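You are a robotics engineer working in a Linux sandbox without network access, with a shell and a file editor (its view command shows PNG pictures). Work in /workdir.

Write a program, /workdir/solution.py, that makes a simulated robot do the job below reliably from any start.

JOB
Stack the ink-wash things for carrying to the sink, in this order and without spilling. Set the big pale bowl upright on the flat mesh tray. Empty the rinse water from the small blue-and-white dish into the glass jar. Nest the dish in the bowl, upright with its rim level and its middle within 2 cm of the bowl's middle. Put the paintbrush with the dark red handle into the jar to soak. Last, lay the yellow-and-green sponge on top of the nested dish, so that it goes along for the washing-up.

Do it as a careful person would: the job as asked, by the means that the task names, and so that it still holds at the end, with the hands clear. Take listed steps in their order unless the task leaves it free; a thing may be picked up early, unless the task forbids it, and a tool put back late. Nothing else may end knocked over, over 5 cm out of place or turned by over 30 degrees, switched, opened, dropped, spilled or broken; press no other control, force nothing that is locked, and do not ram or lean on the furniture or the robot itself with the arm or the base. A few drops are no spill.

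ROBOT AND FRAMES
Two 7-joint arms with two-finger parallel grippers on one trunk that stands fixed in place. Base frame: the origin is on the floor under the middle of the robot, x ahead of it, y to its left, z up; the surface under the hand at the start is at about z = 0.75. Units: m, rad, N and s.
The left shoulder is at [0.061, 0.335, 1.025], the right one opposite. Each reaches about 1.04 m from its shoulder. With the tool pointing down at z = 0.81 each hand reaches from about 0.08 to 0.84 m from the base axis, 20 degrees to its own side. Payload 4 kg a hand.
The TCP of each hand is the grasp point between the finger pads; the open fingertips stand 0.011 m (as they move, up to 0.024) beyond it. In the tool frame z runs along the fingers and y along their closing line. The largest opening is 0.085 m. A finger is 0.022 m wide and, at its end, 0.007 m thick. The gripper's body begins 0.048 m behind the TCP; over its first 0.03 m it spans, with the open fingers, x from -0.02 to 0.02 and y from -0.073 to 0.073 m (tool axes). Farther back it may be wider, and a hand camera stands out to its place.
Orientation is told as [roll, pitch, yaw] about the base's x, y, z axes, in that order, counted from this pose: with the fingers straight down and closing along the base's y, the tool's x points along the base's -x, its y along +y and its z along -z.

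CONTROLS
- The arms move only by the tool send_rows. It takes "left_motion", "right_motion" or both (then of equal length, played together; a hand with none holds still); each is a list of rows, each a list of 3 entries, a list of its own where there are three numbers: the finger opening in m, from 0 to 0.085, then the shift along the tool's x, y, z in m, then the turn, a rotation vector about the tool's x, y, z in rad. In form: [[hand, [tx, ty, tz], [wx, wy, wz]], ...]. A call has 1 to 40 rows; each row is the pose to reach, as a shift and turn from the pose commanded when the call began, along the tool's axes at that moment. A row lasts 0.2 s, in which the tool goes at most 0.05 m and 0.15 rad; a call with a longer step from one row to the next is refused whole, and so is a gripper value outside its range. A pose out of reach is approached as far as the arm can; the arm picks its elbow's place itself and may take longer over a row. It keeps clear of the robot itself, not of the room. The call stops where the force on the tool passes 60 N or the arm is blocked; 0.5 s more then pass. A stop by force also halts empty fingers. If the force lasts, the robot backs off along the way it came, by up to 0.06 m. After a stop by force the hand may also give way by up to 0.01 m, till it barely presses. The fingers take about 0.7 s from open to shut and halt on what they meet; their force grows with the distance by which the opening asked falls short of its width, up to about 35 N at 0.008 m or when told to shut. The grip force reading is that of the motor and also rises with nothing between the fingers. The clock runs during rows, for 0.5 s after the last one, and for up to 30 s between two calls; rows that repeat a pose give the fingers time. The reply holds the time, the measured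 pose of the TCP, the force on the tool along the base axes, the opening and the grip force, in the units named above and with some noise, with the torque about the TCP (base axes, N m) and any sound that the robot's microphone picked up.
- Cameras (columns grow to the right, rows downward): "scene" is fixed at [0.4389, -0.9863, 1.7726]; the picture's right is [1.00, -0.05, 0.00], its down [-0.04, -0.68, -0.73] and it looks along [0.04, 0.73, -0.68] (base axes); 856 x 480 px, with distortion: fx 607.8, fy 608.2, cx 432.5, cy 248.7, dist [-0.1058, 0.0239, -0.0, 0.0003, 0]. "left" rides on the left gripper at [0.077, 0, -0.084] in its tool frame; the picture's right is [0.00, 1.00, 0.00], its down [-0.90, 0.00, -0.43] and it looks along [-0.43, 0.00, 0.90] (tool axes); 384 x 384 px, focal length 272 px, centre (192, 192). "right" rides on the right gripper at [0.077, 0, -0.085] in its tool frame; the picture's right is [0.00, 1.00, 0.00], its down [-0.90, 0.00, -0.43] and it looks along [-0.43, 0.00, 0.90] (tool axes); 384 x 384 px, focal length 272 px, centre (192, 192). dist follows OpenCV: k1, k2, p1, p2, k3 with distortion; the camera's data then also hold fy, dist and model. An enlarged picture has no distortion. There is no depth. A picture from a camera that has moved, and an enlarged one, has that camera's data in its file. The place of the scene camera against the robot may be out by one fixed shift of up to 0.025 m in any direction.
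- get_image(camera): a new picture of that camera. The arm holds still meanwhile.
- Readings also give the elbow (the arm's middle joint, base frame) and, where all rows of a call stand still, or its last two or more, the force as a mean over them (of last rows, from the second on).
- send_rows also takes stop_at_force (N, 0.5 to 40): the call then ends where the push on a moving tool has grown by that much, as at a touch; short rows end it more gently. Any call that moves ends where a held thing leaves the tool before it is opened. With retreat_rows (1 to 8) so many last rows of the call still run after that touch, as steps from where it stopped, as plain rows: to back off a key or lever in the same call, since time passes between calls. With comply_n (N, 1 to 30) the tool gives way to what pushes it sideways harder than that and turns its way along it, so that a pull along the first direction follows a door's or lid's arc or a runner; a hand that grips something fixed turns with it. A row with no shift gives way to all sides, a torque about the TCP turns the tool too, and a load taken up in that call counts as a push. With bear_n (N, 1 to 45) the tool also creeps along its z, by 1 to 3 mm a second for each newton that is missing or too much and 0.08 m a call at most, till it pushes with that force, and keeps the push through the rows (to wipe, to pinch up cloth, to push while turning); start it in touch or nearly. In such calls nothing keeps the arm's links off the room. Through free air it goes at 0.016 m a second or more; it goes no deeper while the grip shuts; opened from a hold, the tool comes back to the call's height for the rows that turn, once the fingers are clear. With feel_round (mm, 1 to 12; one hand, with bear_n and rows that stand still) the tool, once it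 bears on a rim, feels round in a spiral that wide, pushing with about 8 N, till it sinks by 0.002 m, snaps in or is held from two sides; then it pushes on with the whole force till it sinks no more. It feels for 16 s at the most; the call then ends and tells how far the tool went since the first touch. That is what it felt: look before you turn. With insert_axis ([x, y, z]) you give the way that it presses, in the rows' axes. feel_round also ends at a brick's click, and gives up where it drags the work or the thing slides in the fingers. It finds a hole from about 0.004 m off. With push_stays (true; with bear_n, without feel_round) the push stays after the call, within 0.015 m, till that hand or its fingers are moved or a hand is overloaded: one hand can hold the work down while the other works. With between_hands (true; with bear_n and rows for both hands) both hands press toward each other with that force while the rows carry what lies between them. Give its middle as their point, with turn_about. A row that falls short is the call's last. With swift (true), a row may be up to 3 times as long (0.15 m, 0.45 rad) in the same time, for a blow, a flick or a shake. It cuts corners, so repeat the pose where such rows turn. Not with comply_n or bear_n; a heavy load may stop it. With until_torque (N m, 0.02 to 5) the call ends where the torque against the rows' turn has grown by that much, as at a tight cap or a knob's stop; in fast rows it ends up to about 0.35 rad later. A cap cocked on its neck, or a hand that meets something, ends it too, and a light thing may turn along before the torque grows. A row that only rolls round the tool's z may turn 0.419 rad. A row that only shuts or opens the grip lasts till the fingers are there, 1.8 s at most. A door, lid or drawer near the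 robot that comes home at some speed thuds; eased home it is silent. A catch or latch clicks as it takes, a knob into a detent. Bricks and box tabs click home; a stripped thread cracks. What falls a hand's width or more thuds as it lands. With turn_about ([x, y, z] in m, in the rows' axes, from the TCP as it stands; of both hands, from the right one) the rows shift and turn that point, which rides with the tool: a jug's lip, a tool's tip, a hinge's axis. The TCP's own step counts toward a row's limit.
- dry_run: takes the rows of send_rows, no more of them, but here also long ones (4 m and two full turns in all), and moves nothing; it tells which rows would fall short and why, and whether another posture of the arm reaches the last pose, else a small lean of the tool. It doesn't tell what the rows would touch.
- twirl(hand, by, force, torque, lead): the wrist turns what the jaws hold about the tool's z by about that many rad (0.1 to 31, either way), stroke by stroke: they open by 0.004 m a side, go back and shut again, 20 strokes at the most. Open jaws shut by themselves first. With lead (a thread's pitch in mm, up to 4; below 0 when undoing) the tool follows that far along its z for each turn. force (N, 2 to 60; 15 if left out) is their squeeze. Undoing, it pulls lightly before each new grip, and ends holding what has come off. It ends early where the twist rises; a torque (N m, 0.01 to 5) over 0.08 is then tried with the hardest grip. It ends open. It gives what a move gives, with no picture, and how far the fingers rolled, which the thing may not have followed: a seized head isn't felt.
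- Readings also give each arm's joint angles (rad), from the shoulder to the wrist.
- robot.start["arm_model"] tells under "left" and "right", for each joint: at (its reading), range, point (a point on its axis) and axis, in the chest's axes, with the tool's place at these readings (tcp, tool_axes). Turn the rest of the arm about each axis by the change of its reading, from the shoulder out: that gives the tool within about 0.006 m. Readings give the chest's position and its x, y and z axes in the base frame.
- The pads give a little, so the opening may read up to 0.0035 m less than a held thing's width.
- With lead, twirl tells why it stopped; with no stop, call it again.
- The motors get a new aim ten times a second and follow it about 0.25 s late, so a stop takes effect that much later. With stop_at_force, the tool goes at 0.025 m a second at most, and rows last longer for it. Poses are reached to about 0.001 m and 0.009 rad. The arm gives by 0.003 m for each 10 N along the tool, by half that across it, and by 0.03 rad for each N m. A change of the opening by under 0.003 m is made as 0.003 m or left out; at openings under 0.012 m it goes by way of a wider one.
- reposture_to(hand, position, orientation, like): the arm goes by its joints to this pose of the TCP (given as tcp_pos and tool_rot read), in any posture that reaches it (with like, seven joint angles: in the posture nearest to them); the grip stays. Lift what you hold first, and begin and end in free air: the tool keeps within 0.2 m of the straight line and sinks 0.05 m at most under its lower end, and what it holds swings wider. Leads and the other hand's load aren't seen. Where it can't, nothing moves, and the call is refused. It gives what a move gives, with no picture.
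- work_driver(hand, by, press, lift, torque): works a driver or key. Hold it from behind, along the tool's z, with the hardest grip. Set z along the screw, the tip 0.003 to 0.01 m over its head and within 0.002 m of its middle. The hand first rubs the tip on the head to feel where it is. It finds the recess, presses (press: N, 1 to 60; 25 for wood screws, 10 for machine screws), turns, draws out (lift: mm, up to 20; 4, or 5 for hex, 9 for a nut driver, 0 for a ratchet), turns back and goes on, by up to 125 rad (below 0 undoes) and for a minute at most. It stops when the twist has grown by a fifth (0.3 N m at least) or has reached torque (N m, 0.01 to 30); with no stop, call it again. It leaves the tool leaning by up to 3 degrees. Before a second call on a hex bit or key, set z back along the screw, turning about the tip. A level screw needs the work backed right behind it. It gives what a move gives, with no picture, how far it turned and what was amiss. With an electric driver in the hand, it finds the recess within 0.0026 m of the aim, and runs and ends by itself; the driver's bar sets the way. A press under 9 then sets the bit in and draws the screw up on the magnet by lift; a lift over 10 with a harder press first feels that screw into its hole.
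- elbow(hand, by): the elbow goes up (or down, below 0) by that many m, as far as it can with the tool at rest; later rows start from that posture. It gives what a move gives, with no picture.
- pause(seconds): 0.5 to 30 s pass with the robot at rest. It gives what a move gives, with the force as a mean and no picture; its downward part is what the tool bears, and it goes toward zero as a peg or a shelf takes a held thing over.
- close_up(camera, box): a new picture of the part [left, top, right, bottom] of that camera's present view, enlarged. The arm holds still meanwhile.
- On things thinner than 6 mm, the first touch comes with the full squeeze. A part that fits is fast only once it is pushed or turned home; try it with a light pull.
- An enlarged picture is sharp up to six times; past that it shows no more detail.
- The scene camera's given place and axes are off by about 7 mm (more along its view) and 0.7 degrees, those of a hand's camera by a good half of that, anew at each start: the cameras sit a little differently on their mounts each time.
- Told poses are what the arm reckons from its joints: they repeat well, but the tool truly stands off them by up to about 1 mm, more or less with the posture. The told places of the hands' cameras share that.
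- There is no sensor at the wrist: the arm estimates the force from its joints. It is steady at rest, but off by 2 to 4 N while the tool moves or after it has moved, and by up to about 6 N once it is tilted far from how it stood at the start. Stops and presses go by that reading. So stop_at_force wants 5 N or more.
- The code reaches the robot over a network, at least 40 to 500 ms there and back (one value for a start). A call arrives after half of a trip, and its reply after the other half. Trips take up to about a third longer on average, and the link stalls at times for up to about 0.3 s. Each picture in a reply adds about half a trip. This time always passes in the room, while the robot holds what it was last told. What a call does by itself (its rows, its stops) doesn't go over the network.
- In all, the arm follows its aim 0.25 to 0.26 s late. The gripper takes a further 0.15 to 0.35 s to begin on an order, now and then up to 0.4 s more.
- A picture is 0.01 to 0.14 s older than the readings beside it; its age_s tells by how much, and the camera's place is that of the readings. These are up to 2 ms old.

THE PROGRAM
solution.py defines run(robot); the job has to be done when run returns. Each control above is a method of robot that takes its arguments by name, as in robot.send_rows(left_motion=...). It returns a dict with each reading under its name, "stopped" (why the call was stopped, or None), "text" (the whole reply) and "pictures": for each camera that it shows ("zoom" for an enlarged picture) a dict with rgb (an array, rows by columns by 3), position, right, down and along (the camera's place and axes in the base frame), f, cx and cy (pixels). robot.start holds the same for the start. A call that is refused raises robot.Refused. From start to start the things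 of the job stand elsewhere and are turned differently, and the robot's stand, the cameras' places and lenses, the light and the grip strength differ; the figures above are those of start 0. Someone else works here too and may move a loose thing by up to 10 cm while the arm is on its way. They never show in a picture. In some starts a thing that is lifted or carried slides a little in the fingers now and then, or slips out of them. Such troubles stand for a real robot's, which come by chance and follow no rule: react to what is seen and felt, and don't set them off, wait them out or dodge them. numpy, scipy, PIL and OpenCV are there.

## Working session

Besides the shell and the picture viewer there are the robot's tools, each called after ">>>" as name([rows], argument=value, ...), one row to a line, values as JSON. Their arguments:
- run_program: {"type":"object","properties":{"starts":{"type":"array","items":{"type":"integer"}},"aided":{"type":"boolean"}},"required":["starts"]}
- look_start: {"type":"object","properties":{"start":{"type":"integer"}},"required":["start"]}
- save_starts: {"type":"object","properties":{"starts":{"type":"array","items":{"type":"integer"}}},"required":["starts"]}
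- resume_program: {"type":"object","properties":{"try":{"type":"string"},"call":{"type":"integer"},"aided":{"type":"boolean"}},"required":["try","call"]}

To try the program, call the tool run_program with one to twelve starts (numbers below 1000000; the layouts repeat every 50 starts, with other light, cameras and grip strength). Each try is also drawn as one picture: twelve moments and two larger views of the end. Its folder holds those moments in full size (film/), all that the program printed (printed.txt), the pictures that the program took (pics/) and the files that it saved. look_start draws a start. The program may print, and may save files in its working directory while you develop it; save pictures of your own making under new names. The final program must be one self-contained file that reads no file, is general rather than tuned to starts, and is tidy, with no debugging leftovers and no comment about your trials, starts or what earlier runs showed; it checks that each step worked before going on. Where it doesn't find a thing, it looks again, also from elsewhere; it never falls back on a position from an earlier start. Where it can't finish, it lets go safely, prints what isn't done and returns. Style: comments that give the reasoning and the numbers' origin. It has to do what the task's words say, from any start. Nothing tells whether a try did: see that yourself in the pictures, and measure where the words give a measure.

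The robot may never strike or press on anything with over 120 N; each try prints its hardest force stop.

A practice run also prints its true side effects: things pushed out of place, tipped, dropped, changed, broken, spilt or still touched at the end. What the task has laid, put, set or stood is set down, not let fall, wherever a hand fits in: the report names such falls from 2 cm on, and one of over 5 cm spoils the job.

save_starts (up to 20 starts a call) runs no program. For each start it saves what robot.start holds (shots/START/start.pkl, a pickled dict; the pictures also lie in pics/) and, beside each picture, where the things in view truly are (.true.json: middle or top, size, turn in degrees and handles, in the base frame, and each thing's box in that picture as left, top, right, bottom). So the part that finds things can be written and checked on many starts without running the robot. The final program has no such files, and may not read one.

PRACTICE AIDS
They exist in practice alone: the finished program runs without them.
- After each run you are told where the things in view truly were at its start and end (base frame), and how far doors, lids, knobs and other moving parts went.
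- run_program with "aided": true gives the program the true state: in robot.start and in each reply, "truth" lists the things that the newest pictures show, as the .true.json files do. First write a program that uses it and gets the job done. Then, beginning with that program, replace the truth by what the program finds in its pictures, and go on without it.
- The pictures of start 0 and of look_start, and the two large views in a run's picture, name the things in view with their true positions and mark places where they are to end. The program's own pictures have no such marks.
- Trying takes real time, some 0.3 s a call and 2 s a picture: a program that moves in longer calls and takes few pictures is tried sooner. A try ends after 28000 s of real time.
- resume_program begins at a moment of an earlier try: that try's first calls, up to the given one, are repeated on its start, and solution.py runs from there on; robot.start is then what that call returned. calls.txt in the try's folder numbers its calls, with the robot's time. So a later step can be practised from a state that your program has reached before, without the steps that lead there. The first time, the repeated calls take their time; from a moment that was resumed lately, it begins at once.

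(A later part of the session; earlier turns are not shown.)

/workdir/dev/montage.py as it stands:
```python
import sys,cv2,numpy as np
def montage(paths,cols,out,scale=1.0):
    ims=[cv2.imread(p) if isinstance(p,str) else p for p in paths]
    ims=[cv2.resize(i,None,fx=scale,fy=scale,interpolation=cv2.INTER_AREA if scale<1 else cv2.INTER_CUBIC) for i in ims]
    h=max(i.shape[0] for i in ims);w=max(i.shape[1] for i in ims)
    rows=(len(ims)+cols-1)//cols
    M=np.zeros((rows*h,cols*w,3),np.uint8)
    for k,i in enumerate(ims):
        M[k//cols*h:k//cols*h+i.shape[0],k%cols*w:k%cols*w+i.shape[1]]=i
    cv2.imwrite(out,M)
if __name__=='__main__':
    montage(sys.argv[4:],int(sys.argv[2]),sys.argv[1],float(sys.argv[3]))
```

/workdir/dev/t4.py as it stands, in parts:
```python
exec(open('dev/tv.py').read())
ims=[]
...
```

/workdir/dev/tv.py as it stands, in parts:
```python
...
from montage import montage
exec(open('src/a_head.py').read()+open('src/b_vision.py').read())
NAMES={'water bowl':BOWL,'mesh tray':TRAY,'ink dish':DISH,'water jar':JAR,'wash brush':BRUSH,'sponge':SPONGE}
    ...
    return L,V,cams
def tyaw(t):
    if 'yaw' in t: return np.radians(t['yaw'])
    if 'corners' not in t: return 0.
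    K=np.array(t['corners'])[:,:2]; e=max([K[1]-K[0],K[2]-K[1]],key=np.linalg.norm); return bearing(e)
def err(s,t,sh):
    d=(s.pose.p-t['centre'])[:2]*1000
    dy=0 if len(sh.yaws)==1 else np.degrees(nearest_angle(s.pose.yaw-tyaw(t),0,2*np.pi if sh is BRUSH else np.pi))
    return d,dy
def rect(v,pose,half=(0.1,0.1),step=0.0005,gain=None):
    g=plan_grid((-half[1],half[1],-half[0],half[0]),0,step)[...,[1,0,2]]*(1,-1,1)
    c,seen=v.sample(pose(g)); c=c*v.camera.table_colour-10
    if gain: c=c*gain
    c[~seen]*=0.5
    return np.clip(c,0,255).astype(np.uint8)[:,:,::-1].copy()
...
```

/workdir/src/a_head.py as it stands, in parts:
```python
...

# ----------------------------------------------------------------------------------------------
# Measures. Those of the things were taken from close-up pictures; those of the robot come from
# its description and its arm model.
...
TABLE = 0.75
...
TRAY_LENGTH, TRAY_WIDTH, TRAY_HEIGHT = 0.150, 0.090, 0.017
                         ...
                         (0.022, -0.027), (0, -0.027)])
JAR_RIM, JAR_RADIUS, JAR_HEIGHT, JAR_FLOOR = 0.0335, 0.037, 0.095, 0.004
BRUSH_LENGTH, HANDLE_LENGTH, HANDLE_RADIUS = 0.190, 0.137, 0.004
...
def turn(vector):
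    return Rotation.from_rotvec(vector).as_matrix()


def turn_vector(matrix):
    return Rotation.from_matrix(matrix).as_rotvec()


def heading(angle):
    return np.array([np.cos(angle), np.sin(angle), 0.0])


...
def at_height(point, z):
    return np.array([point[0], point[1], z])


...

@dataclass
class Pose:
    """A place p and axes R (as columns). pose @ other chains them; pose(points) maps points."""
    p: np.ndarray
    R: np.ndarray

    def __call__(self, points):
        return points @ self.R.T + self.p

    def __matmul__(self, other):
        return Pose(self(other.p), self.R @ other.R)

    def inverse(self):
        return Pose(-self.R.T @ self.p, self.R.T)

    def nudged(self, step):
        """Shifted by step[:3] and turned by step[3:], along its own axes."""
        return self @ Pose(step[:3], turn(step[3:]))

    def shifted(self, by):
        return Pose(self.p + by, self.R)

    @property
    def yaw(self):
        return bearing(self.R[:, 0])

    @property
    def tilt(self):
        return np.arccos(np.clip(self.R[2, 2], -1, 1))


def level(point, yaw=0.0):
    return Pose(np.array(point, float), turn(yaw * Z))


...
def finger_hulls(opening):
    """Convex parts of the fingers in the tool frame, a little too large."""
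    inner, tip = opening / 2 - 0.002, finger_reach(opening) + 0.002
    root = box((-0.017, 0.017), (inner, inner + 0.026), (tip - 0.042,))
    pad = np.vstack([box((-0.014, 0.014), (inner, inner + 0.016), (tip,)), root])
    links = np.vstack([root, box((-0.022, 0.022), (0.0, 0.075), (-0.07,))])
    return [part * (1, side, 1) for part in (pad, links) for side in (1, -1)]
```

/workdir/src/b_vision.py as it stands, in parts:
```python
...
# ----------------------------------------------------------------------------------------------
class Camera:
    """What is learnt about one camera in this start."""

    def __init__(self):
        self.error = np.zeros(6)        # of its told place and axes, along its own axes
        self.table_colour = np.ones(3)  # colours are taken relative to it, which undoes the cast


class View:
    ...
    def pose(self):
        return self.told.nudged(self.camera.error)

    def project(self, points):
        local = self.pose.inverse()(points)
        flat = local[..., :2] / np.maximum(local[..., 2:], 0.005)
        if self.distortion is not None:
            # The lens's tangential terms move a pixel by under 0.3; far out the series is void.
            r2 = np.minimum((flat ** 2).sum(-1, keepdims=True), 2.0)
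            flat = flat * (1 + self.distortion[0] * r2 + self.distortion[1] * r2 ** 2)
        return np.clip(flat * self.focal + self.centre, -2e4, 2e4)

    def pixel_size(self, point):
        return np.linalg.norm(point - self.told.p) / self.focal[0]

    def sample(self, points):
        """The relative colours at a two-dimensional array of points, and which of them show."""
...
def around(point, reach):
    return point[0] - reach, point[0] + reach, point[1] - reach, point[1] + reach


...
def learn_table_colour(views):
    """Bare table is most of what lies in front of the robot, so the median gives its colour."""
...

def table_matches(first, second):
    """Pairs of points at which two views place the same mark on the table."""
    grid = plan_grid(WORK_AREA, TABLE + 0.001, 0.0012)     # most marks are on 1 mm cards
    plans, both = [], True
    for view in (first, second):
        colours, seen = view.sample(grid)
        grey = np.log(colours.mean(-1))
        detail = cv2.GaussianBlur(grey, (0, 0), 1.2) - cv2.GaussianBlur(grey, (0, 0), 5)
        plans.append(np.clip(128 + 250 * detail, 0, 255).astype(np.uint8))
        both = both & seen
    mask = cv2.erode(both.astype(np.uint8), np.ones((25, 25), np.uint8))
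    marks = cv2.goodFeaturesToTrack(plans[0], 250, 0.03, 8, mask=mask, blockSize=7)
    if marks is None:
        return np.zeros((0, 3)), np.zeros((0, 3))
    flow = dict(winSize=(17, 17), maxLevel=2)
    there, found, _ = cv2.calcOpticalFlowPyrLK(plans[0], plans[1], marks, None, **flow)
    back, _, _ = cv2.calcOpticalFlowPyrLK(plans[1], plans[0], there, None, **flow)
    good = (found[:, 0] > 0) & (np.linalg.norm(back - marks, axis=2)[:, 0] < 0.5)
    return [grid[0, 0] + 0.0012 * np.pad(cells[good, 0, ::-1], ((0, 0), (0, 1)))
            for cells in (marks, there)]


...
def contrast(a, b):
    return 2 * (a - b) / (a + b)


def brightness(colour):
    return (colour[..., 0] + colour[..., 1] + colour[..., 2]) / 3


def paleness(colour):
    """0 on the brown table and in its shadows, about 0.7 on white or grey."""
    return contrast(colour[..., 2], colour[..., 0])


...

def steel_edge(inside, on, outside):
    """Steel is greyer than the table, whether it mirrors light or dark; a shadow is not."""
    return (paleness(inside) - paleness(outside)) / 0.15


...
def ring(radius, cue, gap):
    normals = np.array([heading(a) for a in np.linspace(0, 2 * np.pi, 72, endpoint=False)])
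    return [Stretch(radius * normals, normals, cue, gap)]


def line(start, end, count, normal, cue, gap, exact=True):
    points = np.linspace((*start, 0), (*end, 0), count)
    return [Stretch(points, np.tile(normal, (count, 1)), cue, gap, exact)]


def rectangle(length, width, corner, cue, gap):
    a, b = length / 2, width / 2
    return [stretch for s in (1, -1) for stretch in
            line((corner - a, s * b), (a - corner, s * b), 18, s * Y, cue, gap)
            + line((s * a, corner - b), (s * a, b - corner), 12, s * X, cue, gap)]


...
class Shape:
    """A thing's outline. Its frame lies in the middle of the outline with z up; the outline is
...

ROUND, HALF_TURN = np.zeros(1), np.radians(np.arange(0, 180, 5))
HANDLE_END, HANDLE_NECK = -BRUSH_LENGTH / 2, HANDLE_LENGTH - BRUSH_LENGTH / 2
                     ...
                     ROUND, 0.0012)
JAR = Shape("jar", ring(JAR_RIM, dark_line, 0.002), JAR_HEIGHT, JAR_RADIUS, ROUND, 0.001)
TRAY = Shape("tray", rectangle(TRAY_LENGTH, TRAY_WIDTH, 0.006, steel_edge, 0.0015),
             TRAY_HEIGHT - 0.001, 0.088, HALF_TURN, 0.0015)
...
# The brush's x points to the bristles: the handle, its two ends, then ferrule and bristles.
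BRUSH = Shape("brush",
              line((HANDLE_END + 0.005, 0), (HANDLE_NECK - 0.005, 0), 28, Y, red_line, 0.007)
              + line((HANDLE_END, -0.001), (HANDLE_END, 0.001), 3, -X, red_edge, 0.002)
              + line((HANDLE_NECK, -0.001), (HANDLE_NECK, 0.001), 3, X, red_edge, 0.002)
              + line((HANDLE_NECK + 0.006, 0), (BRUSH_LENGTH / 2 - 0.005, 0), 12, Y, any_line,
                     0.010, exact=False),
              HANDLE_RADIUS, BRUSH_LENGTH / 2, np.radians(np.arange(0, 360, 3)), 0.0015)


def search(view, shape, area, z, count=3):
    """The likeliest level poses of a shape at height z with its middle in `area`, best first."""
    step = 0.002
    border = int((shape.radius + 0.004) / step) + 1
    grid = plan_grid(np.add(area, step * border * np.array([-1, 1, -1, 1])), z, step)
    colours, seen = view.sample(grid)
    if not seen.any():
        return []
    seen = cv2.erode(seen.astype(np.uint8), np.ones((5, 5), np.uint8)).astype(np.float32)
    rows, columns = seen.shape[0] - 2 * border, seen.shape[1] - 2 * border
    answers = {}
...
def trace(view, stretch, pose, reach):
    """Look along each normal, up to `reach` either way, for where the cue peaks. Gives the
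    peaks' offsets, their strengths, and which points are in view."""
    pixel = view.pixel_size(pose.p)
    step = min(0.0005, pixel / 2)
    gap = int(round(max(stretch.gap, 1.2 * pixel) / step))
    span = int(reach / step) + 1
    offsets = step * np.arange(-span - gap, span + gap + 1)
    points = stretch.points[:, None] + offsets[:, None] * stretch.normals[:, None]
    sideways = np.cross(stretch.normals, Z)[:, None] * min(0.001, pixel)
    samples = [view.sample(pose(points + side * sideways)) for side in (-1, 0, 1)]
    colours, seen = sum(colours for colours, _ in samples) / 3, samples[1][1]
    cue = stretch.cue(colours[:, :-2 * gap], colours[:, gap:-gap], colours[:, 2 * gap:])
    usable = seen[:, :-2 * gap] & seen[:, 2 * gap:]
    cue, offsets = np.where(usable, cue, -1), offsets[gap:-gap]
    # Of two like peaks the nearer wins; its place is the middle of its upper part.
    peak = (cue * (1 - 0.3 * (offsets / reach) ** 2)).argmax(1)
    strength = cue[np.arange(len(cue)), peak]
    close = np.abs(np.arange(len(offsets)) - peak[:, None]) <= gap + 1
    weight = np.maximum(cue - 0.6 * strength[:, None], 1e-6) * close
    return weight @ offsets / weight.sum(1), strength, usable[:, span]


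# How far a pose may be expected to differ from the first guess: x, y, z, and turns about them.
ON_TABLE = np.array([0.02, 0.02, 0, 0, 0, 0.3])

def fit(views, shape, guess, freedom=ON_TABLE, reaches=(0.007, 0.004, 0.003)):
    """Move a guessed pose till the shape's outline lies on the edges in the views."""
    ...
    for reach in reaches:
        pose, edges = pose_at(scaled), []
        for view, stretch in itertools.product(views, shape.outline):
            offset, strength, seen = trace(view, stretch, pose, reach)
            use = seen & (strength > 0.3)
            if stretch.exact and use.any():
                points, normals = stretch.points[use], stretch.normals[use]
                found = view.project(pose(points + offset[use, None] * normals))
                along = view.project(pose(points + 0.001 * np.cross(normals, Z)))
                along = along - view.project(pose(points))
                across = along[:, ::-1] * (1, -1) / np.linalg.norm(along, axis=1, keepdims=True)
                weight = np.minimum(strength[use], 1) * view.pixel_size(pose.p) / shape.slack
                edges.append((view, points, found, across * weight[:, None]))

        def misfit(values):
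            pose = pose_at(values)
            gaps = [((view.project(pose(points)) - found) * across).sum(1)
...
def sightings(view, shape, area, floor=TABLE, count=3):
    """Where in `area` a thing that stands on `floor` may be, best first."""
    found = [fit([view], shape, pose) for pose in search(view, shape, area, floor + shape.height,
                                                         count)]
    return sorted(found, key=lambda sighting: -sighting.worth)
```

View /workdir/dev/m1.png

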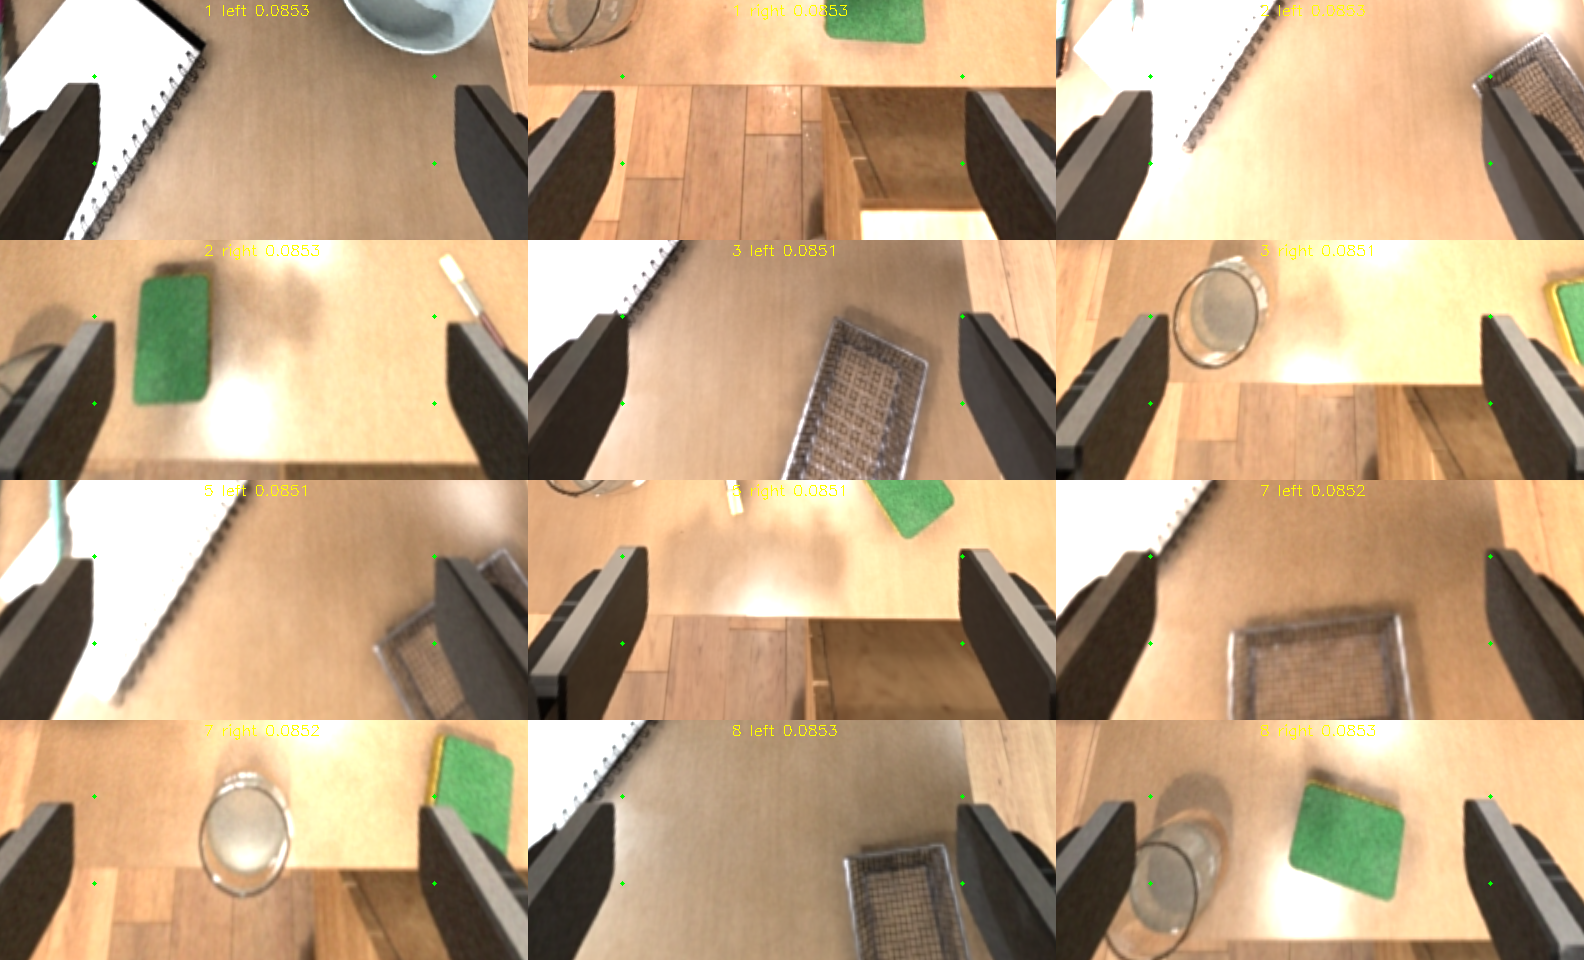

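```bash
cd /workdir && cp src/b_vision.py dev/b_vision_old.py && python - <<'EOF'
s=open('src/b_vision.py').read()
a=s.index('class Camera:'); b=s.index('    def project(self')
s=s[:a]+'''@dataclass
class Camera:
    """What is learnt about one camera in this start."""
    correction: Pose              # from its told place and axes to the true ones
    table_colour: np.ndarray      # colours are taken relative to it, which undoes the cast


def told_pose(picture):
    axes = np.column_stack([picture[name] for name in ("right", "down", "along")])
    return Pose(np.array(picture["position"]), turn(turn_vector(axes)))


class View:
    """One picture. `hulls` are convex bodies (base frame) that hide a part of it."""

    def __init__(self, picture, camera, hulls=()):
        self.camera = camera
        self.pose = told_pose(picture) @ camera.correction
        self.focal = np.array([picture["f"], picture.get("fy", picture["f"])])
        self.centre = np.array([picture["cx"], picture["cy"]]) - 0.5   # pixel 0 spans 0 to 1
        self.distortion = picture.get("dist")
        # The offset keeps the grain of dark parts from counting as colour.
        self.rgb = cv2.GaussianBlur(picture["rgb"].astype(np.float32), (0, 0), 0.6) + 10
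        self.free = np.zeros(self.rgb.shape[:2], np.uint8)
        self.free[2:-2, 2:-2] = 1
        for hull in hulls:
            corners = cv2.convexHull(np.round(self.project(hull)).astype(np.int32))
            cv2.fillConvexPoly(self.free, corners, 0)

'''+s[b:]
s=s.replace('point - self.told.p','point - self.pose.p')
a=s.index('def table_matches'); b=s.index('# ----------------------------------------------------------------------------------------------\n# Outlines')
s=s[:a]+s[b:]
s=s.replace('''def steel_edge(inside, on, outside):
    """Steel is greyer than the table, whether it mirrors light or dark; a shadow is not."""
    return (paleness(inside) - paleness(outside)) / 0.15
''','''def dark_edge(inside, on, outside):
    return (brightness(outside) - brightness(inside)) / 0.3


def steel_line(inside, on, outside):
    """Steel is greyer than the table, whether it mirrors light or dark; a shadow is not. The
    mesh inside the tray's rim is partly steel too."""
    rise = paleness(on) - paleness(outside)
    return np.minimum(rise, 0.5 * rise + paleness(on) - paleness(inside)) / 0.15
''')
s=s.replace('rectangle(TRAY_LENGTH, TRAY_WIDTH, 0.006, steel_edge, 0.0015)','rectangle(TRAY_LENGTH - 0.001, TRAY_WIDTH - 0.001, 0.006, steel_line, 0.003)')
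s=s.replace('ring(JAR_RIM, dark_line, 0.002), JAR_HEIGHT,','ring(JAR_RIM, dark_line, 0.0025), JAR_HEIGHT - 0.001,')
s=s.replace('''

def search(''','''# The tips of the open fingers as their own camera sees them: inner edges and near edges.
FINGERTIPS = Shape("fingertips", [
    stretch for s in (1, -1) for stretch in
    line((-0.003, s * FG), (0.006, s * FG), 10, -s * Y, dark_edge, 0.0008)
    + line((FX, s * (FG+0.0015)), (FX, s * (FG+0.005)), 6, X, dark_edge, 0.0008)],
    0.0, 0.05, ROUND, 0.0005)


def search(''')
s=s.replace("ROUND, HALF_TURN =","FG,FX,FZ=0.0426,0.0105,0.011\nROUND, HALF_TURN =")
s=s.replace("ON_TABLE = np.array([0.02, 0.02, 0, 0, 0, 0.3])","ON_TABLE = np.array([0.02, 0.02, 0, 0, 0, 0.3])")
s+='''

def mounting_correction(pictures, tool):
    """A hand camera sits some 4 mm off its told place. Its own fingertips show by how much: they
    stay put in all its pictures, and the brightest of each pixel blots out dark things behind."""
    picture = dict(pictures[0], rgb=np.max([picture["rgb"] for picture in pictures], axis=0))
    view = View(picture, Camera(level((0, 0, 0)), np.median(picture["rgb"], axis=(0, 1))))
    tips = tool @ level((0, 0, FZ))
    found = fit([view], FINGERTIPS, tips, np.array([0.005, 0.005, 0.005, 0, 0, 0.005]),
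                (0.012, 0.012, 0.004, 0.002))
    return view.pose.inverse() @ tips @ found.pose.inverse() @ view.pose, found
'''
open('src/b_vision.py','w').write(s)
s=open('src/a_head.py').read()
s=s.replace('JAR_FLOOR = 0.0335,','JAR_FLOOR = 0.0327,')
open('src/a_head.py','w').write(s)
s=open('dev/tv.py').read()
a=s.index('def mk('); b=s.index('def tyaw')
s=s[:a]+'''MOUNT=Pose(np.array([0.077,0,-0.0845]),np.array([[0,-np.cos(.4444),-np.sin(.4444)],[1,0,0],[0,-np.sin(.4444),np.cos(.4444)]]))
def toolof(e): return told_pose(e['pic'])@MOUNT.inverse()
def mk(e,cams):
    h=e['cam']; hulls=[]
    if h!='scene':
        hulls=[toolof(e)(x) for x in finger_hulls(e['state'][h+'_opening'])]
    return View(e['pic'],cams[h],hulls)
def load(run,cal=True):
    L=pickle.load(open(run+'/log.pkl','rb')); cams={c:Camera(level((0,0,0)),np.ones(3)) for c in('left','right','scene')}
    for h in cams:
        es=[e for e in L if e['cam']==h and e['tag'] in('start','survey')] or [e for e in L if e['cam']==h and e['box'] is None and (h=='scene' or e['state'][h+'_opening']>0.084)]
        if not es: continue
        if h!='scene' and cal:
            cams[h].correction,cams[h].found=mounting_correction([e['pic'] for e in es],toolof(es[0]))
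        learn_table_colour([mk(e,cams) for e in es])
    return L,[mk(e,cams) for e in L],cams
'''+s[b:]
open('dev/tv.py','w').write(s)
EOF
cat > dev/t1.py <<'EOF'
exec(open('dev/tv.py').read())
A={n:[] for n in NAMES}; C=[]
for s in range(1,13):
    t0=time.time(); L,V,cams=load(f'runs/005_start{s}'); t1=time.time()
    out=f'{s} cal {t1-t0:.1f}s '+' '.join(str(np.round(cams[h].correction.p*1000,1))+f' m{cams[h].found.match:.2f}' for h in('left','right'))+'\n   '
    C+=[cams[h].correction.p for h in('left','right')]
    for e,v in zip(L,V):
        if e['tag'] in NAMES:
            sh=NAMES[e['tag']]; t=e['truth'][e['tag']]
            S=sightings(v,sh,around(t['centre'],0.12))
            d,dy=err(S[0],t,sh)
            z=fit([v],sh,S[0].pose,np.array([.02,.02,.02,0,0,.3]))
            A[e['tag']].append([*(v.pose.R.T@np.r_[d,0])[:2],dy,1000*(z.pose.p[2]-S[0].pose.p[2]),S[0].match])
            out+=f"{sh.name} {d[0]:.1f},{d[1]:.1f},{dy:.0f} m{S[0].match:.2f}/{S[1].worth if len(S)>1 else 0:.2f} | "
    print(out,f'{time.time()-t1:.1f}s')
for n,a in A.items(): print(n,np.round(np.mean(a,0),2),np.round(np.std(a,0),2))
print(np.mean(C,0)*1000,np.std(C,0)*1000)
EOF
python dev/t1.py
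```

```text
1 cal 0.5s [-3.2 -0.9  3.9] m1.00 [ 1.  -1.8  2.1] m1.00
   tray 3.4,-0.4,0 m1.00/0.72 | bowl 2.8,-2.3,0 m1.00/0.28 | jar 0.8,1.8,0 m1.00/0.29 | dish -0.1,1.5,0 m0.89/0.23 | brush -0.2,0.4,0 m0.97/0.81 | sponge 0.4,-0.1,-0 m1.00/0.50 |  2.2s
2 cal 0.6s [ 8.5  0.7 -2.9] m0.66 [-3.8 -1.2 -3.5] m1.00
   tray -1.2,2.3,-5 m0.96/0.64 | bowl -2.6,1.0,0 m1.00/0.17 | jar 1.9,0.2,0 m1.00/0.33 | dish 1.7,0.8,0 m0.91/0.24 | brush 4.1,-3.1,1 m0.88/0.74 | sponge 1.4,-0.9,1 m0.84/0.44 |  2.0s
3 cal 0.4s [ 0.   1.1 -2.7] m1.00 [ -1.   -0.5 -10. ] m0.94
   tray 0.9,0.6,-0 m1.00/0.67 | bowl 0.8,-1.0,0 m0.99/0.14 | jar 2.0,0.2,0 m1.00/0.21 | dish 2.1,1.5,0 m1.00/0.22 | brush 4.0,0.6,-1 m0.98/0.76 | sponge 2.6,-0.6,-0 m1.00/0.50 |  1.9s
4 cal 0.3s [-3.3 -0.7 -0.8] m0.94 [ 4.9 -2.4 -5.2] m0.87
   tray 1.9,0.3,0 m0.94/0.67 |  0.3s
5 cal 0.3s [-0.1  1.   0.1] m0.98 [-1.2  2.3 -9.2] m1.00
   tray 1.8,0.9,-0 m0.99/0.55 | bowl 1.8,-0.0,0 m0.96/0.11 | jar 0.4,1.1,0 m1.00/0.11 | dish 0.9,1.1,0 m1.00/0.25 | brush 1.4,1.4,-1 m0.98/0.77 | sponge 2.4,-1.2,-2 m0.70/0.43 |  2.1s
6 cal 0.4s [ 3.3 -2.4  5. ] m0.94 [-2.4 -4.5  6.8] m1.00
   tray 0.5,0.1,-0 m1.00/0.54 | bowl 0.7,-0.1,0 m1.00/0.13 | jar 0.4,1.6,0 m1.00/0.23 | dish -0.3,1.7,0 m0.98/0.07 | brush -0.1,3.0,0 m0.98/0.78 | sponge 1.7,0.6,-0 m0.83/0.48 |  1.8s
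7 cal 0.3s [-0.5  1.2 -3.7] m1.00 [ 4.3 -1.   0.8] m0.94
   tray 2.7,-1.4,0 m1.00/0.61 | bowl 2.0,-2.1,0 m1.00/0.15 | jar 0.4,1.4,0 m0.98/0.02 | dish -0.7,1.6,0 m0.86/0.84 | brush 1.8,-0.2,-0 m0.97/0.76 | sponge 2.0,-0.5,0 m0.94/0.49 |  1.8s
8 cal 0.3s [ 1.8 -1.1  0.4] m1.00 [ 5.5 -1.1 -4.9] m0.99
   tray 1.3,0.6,-0 m1.00/0.62 | bowl 1.1,-0.9,0 m1.00/0.14 | jar 0.6,1.0,0 m1.00/0.11 | dish 0.1,1.7,0 m0.96/0.10 | brush 1.1,1.9,-1 m0.95/0.74 | sponge 1.5,-0.0,0 m1.00/0.49 |  1.9s
9 cal 0.3s [ 1.1 -3.1 -2.1] m0.91 [ 1.   1.5 -1.4] m1.00
   tray 1.3,-1.5,-1 m1.00/0.59 | bowl 0.4,-1.3,0 m1.00/0.24 | jar 1.6,1.6,0 m0.99/0.19 | dish 0.6,2.1,0 m0.94/0.27 | brush 3.1,1.4,-1 m0.96/0.75 | sponge 2.4,0.0,0 m0.93/0.52 |  1.8s
10 cal 0.4s [-1.3  0.6  7.8] m1.00 [-6.2 -2.2  4.3] m1.00
   tray 2.1,0.6,-1 m1.00/0.66 | bowl 1.3,-1.2,0 m0.95/0.17 | jar 0.8,0.2,0 m1.00/0.38 | dish 0.7,0.7,0 m0.93/0.20 | brush 1.7,-3.0,1 m0.96/0.87 | sponge 1.2,-0.7,0 m0.97/0.52 |  1.8s
11 cal 0.3s [-5.   0.  -1.9] m0.97 [1.  0.8 2.8] m0.94
   tray 1.1,1.1,0 m1.00/0.67 | bowl 1.6,-0.4,0 m0.99/0.16 | jar 1.2,0.8,0 m0.97/0.14 | dish 1.1,0.7,0 m0.90/0.13 | brush 1.8,-2.5,0 m0.94/0.85 | sponge 1.6,-0.6,0 m0.90/0.45 |  1.9s
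12 cal 0.4s [-2.9 -1.5 -3.3] m1.00 [ 3.2 -5.6 -0.4] m1.00
   tray 1.5,1.2,0 m0.99/0.64 | bowl 2.4,-0.5,0 m0.98/0.21 | jar 0.7,1.0,0 m1.00/0.04 | dish 1.3,0.4,0 m0.95/0.33 | brush 0.2,1.0,0 m0.90/0.70 | sponge 2.2,-0.1,-1 m0.70/0.46 |  1.9s
water bowl [ 0.12 -1.35  0.    2.36  0.99] [0.9  1.35 0.   0.72 0.02]
mesh tray [-0.08 -1.47 -0.45  2.17  0.99] [1.21 0.92 1.36 0.55 0.02]
ink dish [ 0.25 -1.33  0.    3.7   0.94] [0.99 0.42 0.   0.75 0.04]
water jar [ 0.17 -1.34  0.    0.93  0.99] [0.76 0.46 0.   0.41 0.01]
wash brush [ 0.57 -1.68 -0.24 -0.72  0.95] [2.03 1.28 0.7  1.18 0.03]
sponge [ 0.44 -1.72 -0.2  10.66  0.89] [0.57 0.62 0.63 0.89 0.11]
[ 0.19412271 -0.8685386  -0.74869798] [3.47335515 1.88048153 4.40258382]
```

```bash
cd /workdir && sed -i 's/rgb=np.max(\[picture/rgb=np.mean([picture/' src/b_vision.py && cat > dev/t5.py <<'EOF'
exec(open('dev/tv.py').read())
# global regression of ray errors
rows=[];SZ={n:[] for n in NAMES}
for s in range(1,13):
    L,V,cams=load(f'runs/005_start{s}')
    print(s,' '.join(str(np.round(cams[h].correction.p*1000,1))+f' m{cams[h].found.match:.2f}' for h in('left','right')),end=' | ')
    for e,v in zip(L,V):
        if e['cam']=='scene': continue
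        for n in('water bowl','mesh tray','ink dish','water jar'):
            sh=NAMES[n]; t=L[-1]['truth'][n]; P=level(at_height(t['centre'],TABLE+sh.height),tyaw(t))
            if not v.sample(P.p[None,None])[1][0,0]: continue
            f=fit([v],sh,P,np.array([.02,.02,.02,0,0,.3]))
            r=P.p-v.pose.p; off=np.hypot(*r[:2])/-r[2]
            if f.match<0.85 or f.shown<0.95 or (off>0.25 and n in('water bowl','ink dish')) or off>0.6: continue
            a=v.pose.inverse()(f.pose.p); b=v.pose.inverse()(P.p)
            rows.append((s,e['cam']=='left',*a,*b)); SZ[n].append((b[2],b[2]/a[2]))
R=np.array(rows); a=R[:,2:5]; b=R[:,5:8]
def res(x,a,b):
    q=level((0,0,0)).nudged(x).inverse()(b); return ((q[:,:2]/q[:,2:]-a[:,:2]/a[:,2:])*b[:,2:]).ravel()*1000
for name,free in(('t',[0,1,2]),('all',range(6))):
    def f(y):
        x=np.zeros(6); x[list(free)]=y; return res(x,a,b)
    o=least_squares(f,np.zeros(len(free)),loss='soft_l1'); print('\n',name,np.round(o.x*1000,2),'rms',np.sqrt(np.mean(o.fun**2)),len(a))
    r=o.fun.reshape(-1,2); near=b[:,2]<0.3; print(' near',r[near].std(0),np.abs(r[near]).max(0),'far',r[~near].std(0))
for n,z in SZ.items():
    if z:
        z=np.array(z); nr=z[:,0]<0.3; print(n,'size ratio near',z[nr,1].mean().round(4),z[nr,1].std().round(4),'far',z[~nr,1].mean().round(4),z[~nr,1].std().round(4))
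EOF
python dev/t5.py
```

```text
1 [-3.2 -0.9  3.8] m1.00 [ 1.2 -1.8  2. ] m0.97 | 2 [ 1.3 -3.6 -5.2] m0.91 [-3.8 -1.3 -3.6] m1.00 | 3 [-0.   1.  -2.8] m1.00 [ -0.9  -0.5 -10. ] m0.99 | 4 [-3.2 -0.7 -0.9] m0.94 [-1.4 -5.8 -7.1] m0.94 | 5 [-0.2  0.9  0.1] m1.00 [-3.2  1.3 -9.8] m0.94 | 6 [ 3.1 -2.5  4.9] m0.94 [-2.4 -4.6  6.7] m0.91 | 7 [-0.3  1.2 -3.2] m1.00 [ 4.2 -1.1  0.7] m0.94 | 8 [ 1.7 -1.3  0.2] m1.00 [ 5.6 -1.2 -4.9] m0.97 | 9 [-0.1 -3.7 -2.5] m0.91 [ 1.1  1.5 -1.4] m1.00 | 10 [-1.2  0.6  7.8] m1.00 [-6.2 -2.2  4.2] m0.97 | 11 [-5.  -0.  -1.9] m0.97 [1.1 0.7 2.8] m0.91 | 12 [-2.9 -1.7 -3.4] m1.00 [ 6.5 -3.7  0.6] m0.91 | 
 t [-0.11  1.31  0.65] rms 1.4154650070912413 94
 near [0.87508334 0.77622802] [2.12477193 2.47147745] far [1.81842962 1.75529377]

 all [-0.38  1.73  1.01  1.49  1.08 -1.47] rms 1.4109191357001614 94
 near [0.87554623 0.77797148] [2.0534658  2.57211101] far [1.81937847 1.74854827]
water bowl size ratio near 1.0124 0.0021 far 1.0195 0.0022
mesh tray size ratio near 1.0104 0.0024 far 1.0086 0.0024
ink dish size ratio near 1.0176 0.0036 far 1.0292 0.006
water jar size ratio near 1.0048 0.0028 far 1.0023 0.0062
```

```bash
cd /workdir && cat > dev/t4.py <<'EOF'
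exec(open('dev/tv.py').read())
ims=[]
for s,h in eval(sys.argv[1]):
    L,V,cams=load(f'runs/005_start{s}')
    es=[e for e in L if e['cam']==h and e['tag'] in('start','survey')]
    e=dict(es[0]); e['pic']=dict(e['pic'],rgb=np.mean([x['pic']['rgb'] for x in es],0))
    v=mk(e,cams); tool=toolof(e); v.free[:]=1
    pose=tool@Pose(np.array([0,0,FZ]),np.array([[0,1.,0],[1,0,0],[0,0,-1]]))
    im=rect(v,pose,(0.066,0.022),0.00025,gain=1.6)
    for st in FINGERTIPS.outline:
        for x,y,_ in st.points: cv2.circle(im,(int((y+0.066)/0.00025),int((0.022-x)/0.00025)),1,(0,255,0),-1)
    cv2.putText(im,f"{s} {h} {np.round(turn_vector(cams[h].correction.R)*1000)[2]}",(203,15),0,0.5,(0,255,255)); ims.append(im)
montage(ims,3,'dev/m1.png')
EOF
python dev/t4.py "[(2,'left'),(12,'right'),(9,'left'),(5,'right'),(4,'right'),(6,'right'),(11,'right'),(7,'right'),(1,'left')]"
```

```text
(no output)
```

View /workdir/dev/m1.png

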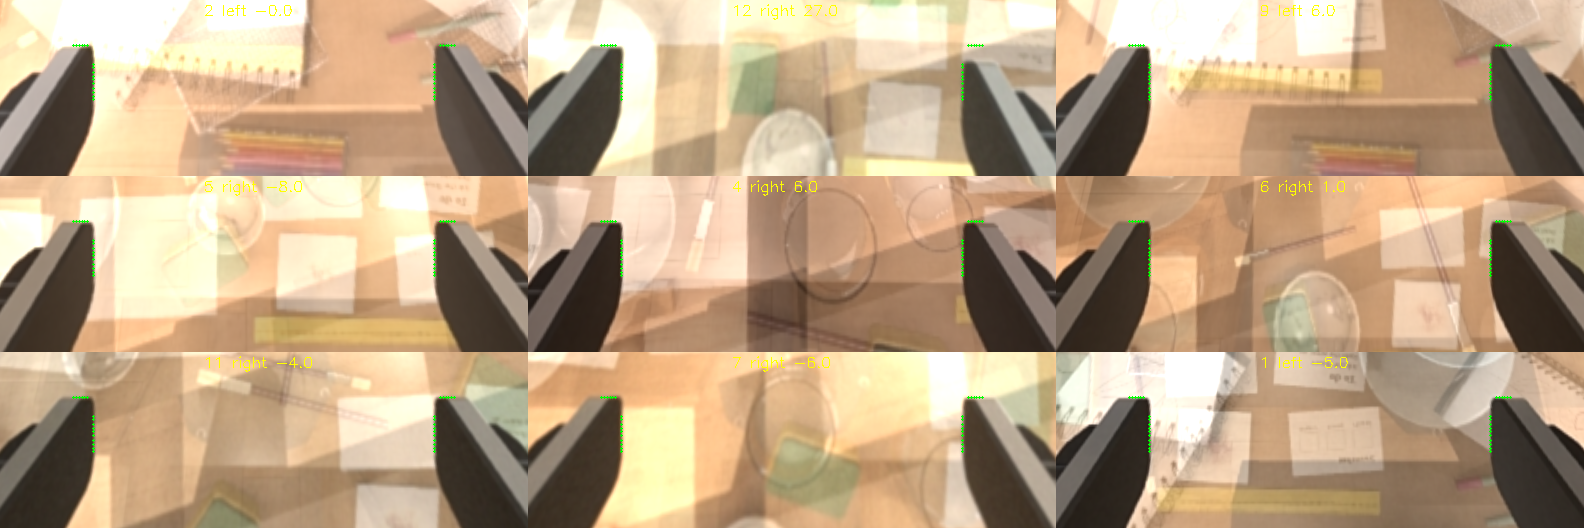

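```bash
cd /workdir && python - <<'EOF'
s=open('src/b_vision.py').read()
a=s.index('@dataclass\nclass Stretch'); b=s.index('@dataclass\nclass Shape')
s=s[:a]+'''@dataclass
class Stretch:
    """Points of an outline in the thing's own frame, with its directions there. Colours are
    compared `gap` to either side, or 1.2 pixels where that is more."""
    points: np.ndarray
    normals: np.ndarray     # outward
    tangents: np.ndarray
    cue: object
    gap: float
    exact: bool = True      # whether the cue peaks sharply enough to measure by


def ring(radius, cue, gap):
    normals = np.array([heading(a) for a in np.linspace(0, 2 * np.pi, 72, endpoint=False)])
    return [Stretch(radius * normals, normals, np.cross(Z, normals), cue, gap)]


def line(start, end, count, normal, cue, gap, exact=True):
    tangent = np.subtract(end, start) / np.linalg.norm(np.subtract(end, start))
    return [Stretch(np.linspace(start, end, count), np.tile(normal, (count, 1)),
                    np.tile(tangent, (count, 1)), cue, gap, exact)]


def rectangle(length, width, corner, cue, gap):
    a, b = length / 2, width / 2
    return [stretch for s in (1, -1) for stretch in
            line((corner - a, s * b, 0), (a - corner, s * b, 0), 18, s * Y, cue, gap)
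            + line((s * a, corner - b, 0), (s * a, b - corner, 0), 12, s * X, cue, gap)]


'''+s[b:]
a=s.index('BRUSH = Shape'); b=s.index('def search(')
s=s[:a]+'''BRUSH = Shape("brush",
              line((HANDLE_END + 0.005) * X, (HANDLE_NECK - 0.005) * X, 28, Y, red_line, 0.007)
              + line((HANDLE_END, -0.001, 0), (HANDLE_END, 0.001, 0), 3, -X, red_edge, 0.002)
              + line((HANDLE_NECK, -0.001, 0), (HANDLE_NECK, 0.001, 0), 3, X, red_edge, 0.002)
              + line((HANDLE_NECK + 0.006) * X, (BRUSH_LENGTH / 2 - 0.005) * X, 12, Y, any_line,
                     0.010, exact=False),
              HANDLE_RADIUS, BRUSH_LENGTH / 2, np.radians(np.arange(0, 360, 3)), 0.0015)
# The black pads of the open fingers, in the tool frame: their ends and their edges on the
# camera's side.
PADS = Shape("pads", [
    stretch for s in (1, -1) for stretch in
    line((-0.003, s * FG, FZ), (0.006, s * FG, FZ), 12, -s * Y, black_edge, 0.0008)
    + line((FX, s * FG, 0.006), (FX, s * FG, -0.012), 12, X, black_edge, 0.0015)],
    0.0, 0.05, ROUND, 0.0005)


'''+s[b:]
s=s.replace('''def dark_edge(inside, on, outside):
    return (brightness(outside) - brightness(inside)) / 0.3
''','''def black_edge(inside, on, outside):
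    return contrast(brightness(outside), brightness(inside)) / 0.3
''')
s=s.replace("np.cross(stretch.normals, Z)[:, None]","stretch.tangents[:, None]")
s=s.replace("points + 0.001 * np.cross(normals, Z)","points + 0.001 * stretch.tangents[use]")
a=s.index('    tips = tool @')
s=s[:a]+'''    found = fit([view], PADS, tool, np.array([0.005, 0.005, 0.005, 0, 0, 0]),
                (0.014, 0.008, 0.004, 0.002))
    return view.pose.inverse() @ tool @ found.pose.inverse() @ view.pose, found
'''
s=s.replace("FG,FX,FZ=0.0426,0.0105,0.011","FG,FX,FZ=0.0426,0.011,0.011")
open('src/b_vision.py','w').write(s)
EOF
python dev/t5.py
```

```text
1 [-2.7  2.8  5.8] m0.92 [0.9 1.7 3.9] m0.94 | 2 [ 1.2  0.2 -3.1] m0.96 [-3.6  2.  -1.6] m0.90 | 3 [ 0.2  4.5 -0.9] m0.92 [-0.6  2.9 -8. ] m0.94 | 4 [-2.8  3.   1.2] m0.92 [-2. -2. -5.] m0.96 | 5 [-0.1  4.2  2.1] m0.90 [-2.3  4.8 -7.8] m0.92 | 6 [2.7 1.  6.9] m0.94 [-2.6 -0.8  8.7] m0.96 | 7 [-0.5  4.5 -1.1] m0.90 [4.8 2.4 2.8] m0.98 | 8 [2.1 2.3 2.2] m0.96 [ 5.   2.4 -2.9] m0.94 | 9 [-0.6 -0.1 -0.5] m0.96 [0.7 4.7 0.5] m0.90 | 10 [-1.6  4.1  9.8] m0.88 [-5.9  1.2  6.2] m0.96 | 11 [-4.9  3.5  0.1] m0.92 [1.5 4.1 4.7] m0.98 | 12 [-2.9  2.  -1.3] m0.92 [ 4.3 -2.   1.6] m0.92 | 
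 t [-0.2  -2.25 -1.08] rms 1.2709345372119476 93
 near [0.91682696 0.60227734] [2.08226565 1.4610105 ] far [1.67228047 1.50581863]

 all [-0.25 -1.71 -0.76  1.86  0.17 -0.15] rms 1.271824518898231 93
 near [0.91483509 0.60401352] [2.05917942 1.28037203] far [1.66886893 1.52843828]
water bowl size ratio near 1.0034 0.002 far 1.0151 0.0024
mesh tray size ratio near 1.0018 0.0024 far 1.0047 0.0026
ink dish size ratio near 1.0086 0.0033 far 1.0245 0.0061
water jar size ratio near 0.9955 0.0022 far 0.9973 0.0053
```

```bash
cd /workdir && sed -i 's/FG,FX,FZ=0.0426,0.011,0.011/FG,FX,FZ=0.0426,0.0135,0.011/' src/b_vision.py && cat > dev/t6.py <<'EOF'
exec(open('dev/tv.py').read())
acc={1:[], -1:[]}
for s in range(1,13):
    L,V,cams=load(f'runs/005_start{s}')
    for e,v in zip(L,V):
        if e['cam']=='scene' or e['tag']!='survey': continue
        v.free[:]=1
        for sg in(1,-1):
            pose=toolof(e)@Pose(np.array([0,sg*FG,-0.005]),np.array([[0,1.,0],[0,0,1],[1,0,0]]))
            acc[sg].append(rect(v,pose,(0.03,0.025),0.0001,gain=2))
ims=[]
for sg in acc:
    im=np.mean(acc[sg],0).astype(np.uint8)
    for z in np.arange(-0.03,0.021,0.005):
        for x in np.arange(-0.02,0.021,0.005): cv2.circle(im,(int(round((z+0.005+0.03)/0.0001)),int(round((0.025-x)/0.0001))),2 if abs(z)+abs(x)>1e-6 else 5,(0,255,0),-1)
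    ims.append(im)
montage(ims,2,'dev/m1.png')
EOF
python dev/t6.py
```

```text
(no output)
```

View /workdir/dev/m1.png

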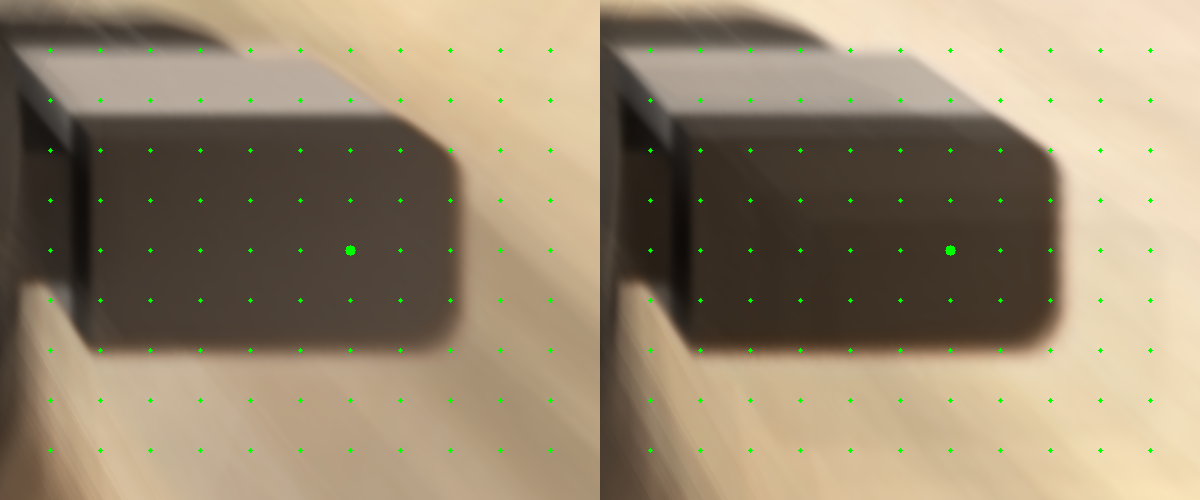

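```bash
cd /workdir && python - <<'EOF'
s=open('src/b_vision.py').read()
a=s.index('# The black pads'); b=s.index('def search(')
s=s[:a]+'''# The black pads of the open fingers as their own camera sees them, in the tool frame.
PADS = Shape("pads", [
    stretch for y in (0.0426, -0.0426) for stretch in
    line((-0.004, y, 0.011), (0.007, y, 0.011), 20, Z, black_edge, 0.001)
    + line((0.0135, y, 0.002), (0.0135, y, -0.012), 10, X, black_edge, 0.0015)
    + line((-0.0101, y, 0.004), (-0.0101, y, -0.012), 10, -X, black_edge, 0.0015)],
    0.0, 0.05, ROUND, 0.0006)


'''+s[b:]
s=s.replace("FG,FX,FZ=0.0426,0.0135,0.011\n","")
open('src/b_vision.py','w').write(s)
EOF
python dev/t5.py; python dev/t1.py | tail -7
```

```text
1 [-2.7  0.4  4.5] m0.95 [ 0.9 -0.6  2.8] m0.99 | 2 [ 1.3 -2.  -4.2] m1.00 [-3.6 -0.2 -2.5] m0.99 | 3 [ 0.3  2.2 -1.9] m0.99 [-0.6  0.6 -9.1] m1.00 | 4 [-2.8  0.7  0.1] m0.99 [-2.  -4.4 -6.1] m0.88 | 5 [0.  2.1 1.1] m0.95 [-2.3  2.4 -8.8] m0.84 | 6 [ 2.8 -1.1  5.9] m1.00 [-2.6 -3.1  7.6] m0.96 | 7 [-0.5  2.3 -2.1] m0.99 [4.8 0.3 1.7] m0.90 | 8 [2.2 0.1 1.2] m0.97 [ 5.   0.2 -3.9] m0.96 | 9 [-0.6 -2.4 -1.6] m0.99 [ 0.7  2.5 -0.6] m0.97 | 10 [-1.6  1.9  8.7] m0.96 [-1.3 -2.9 -9.1] m0.39 | 11 [-5.   1.3 -1.1] m0.99 [1.5 2.  3.6] m1.00 | 12 [-2.9 -0.3 -2.4] m0.97 [ 4.3 -4.2  0.6] m0.99 | 
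 t [-0.2   0.12 -0.42] rms 1.4268312804290508 92
 near [1.54809481 0.63859558] [6.44994781 1.58964779] far [1.64521248 1.56645654]

 all [-0.41  0.52 -0.21  1.36  0.58  0.81] rms 1.420855695425594 92
 near [1.54171255 0.63869284] [6.34270928 1.45396457] far [1.63852013 1.58026327]
water bowl size ratio near 1.0083 0.0021 far 1.0176 0.0023
mesh tray size ratio near 1.0065 0.0026 far 1.0072 0.0026
ink dish size ratio near 1.02 0.0195 far 1.0271 0.006
water jar size ratio near 1.0072 0.0214 far 0.9999 0.0056
water bowl [ 0.05 -0.33  0.    1.78  0.99] [0.85 0.67 0.   0.42 0.02]
mesh tray [ 0.14 -0.32  0.02  1.51  0.99] [1.04 0.63 0.29 0.57 0.02]
ink dish [ 0.57 -0.57  0.    4.19  0.9 ] [1.29 1.13 0.   3.98 0.18]
water jar [ 2.8  -9.24  0.   -0.15  0.95] [ 8.33 28.19  0.    0.84  0.16]
wash brush [ 1.66 -0.64 -0.25 -0.28  0.95] [4.23 1.32 0.55 4.19 0.03]
sponge [ 0.28 -0.82 -0.16 11.14  0.91] [0.79 0.92 0.55 4.16 0.14]
[-0.18668959 -0.09689878 -0.65693613] [2.62901018 2.0714494  4.76012239]
```

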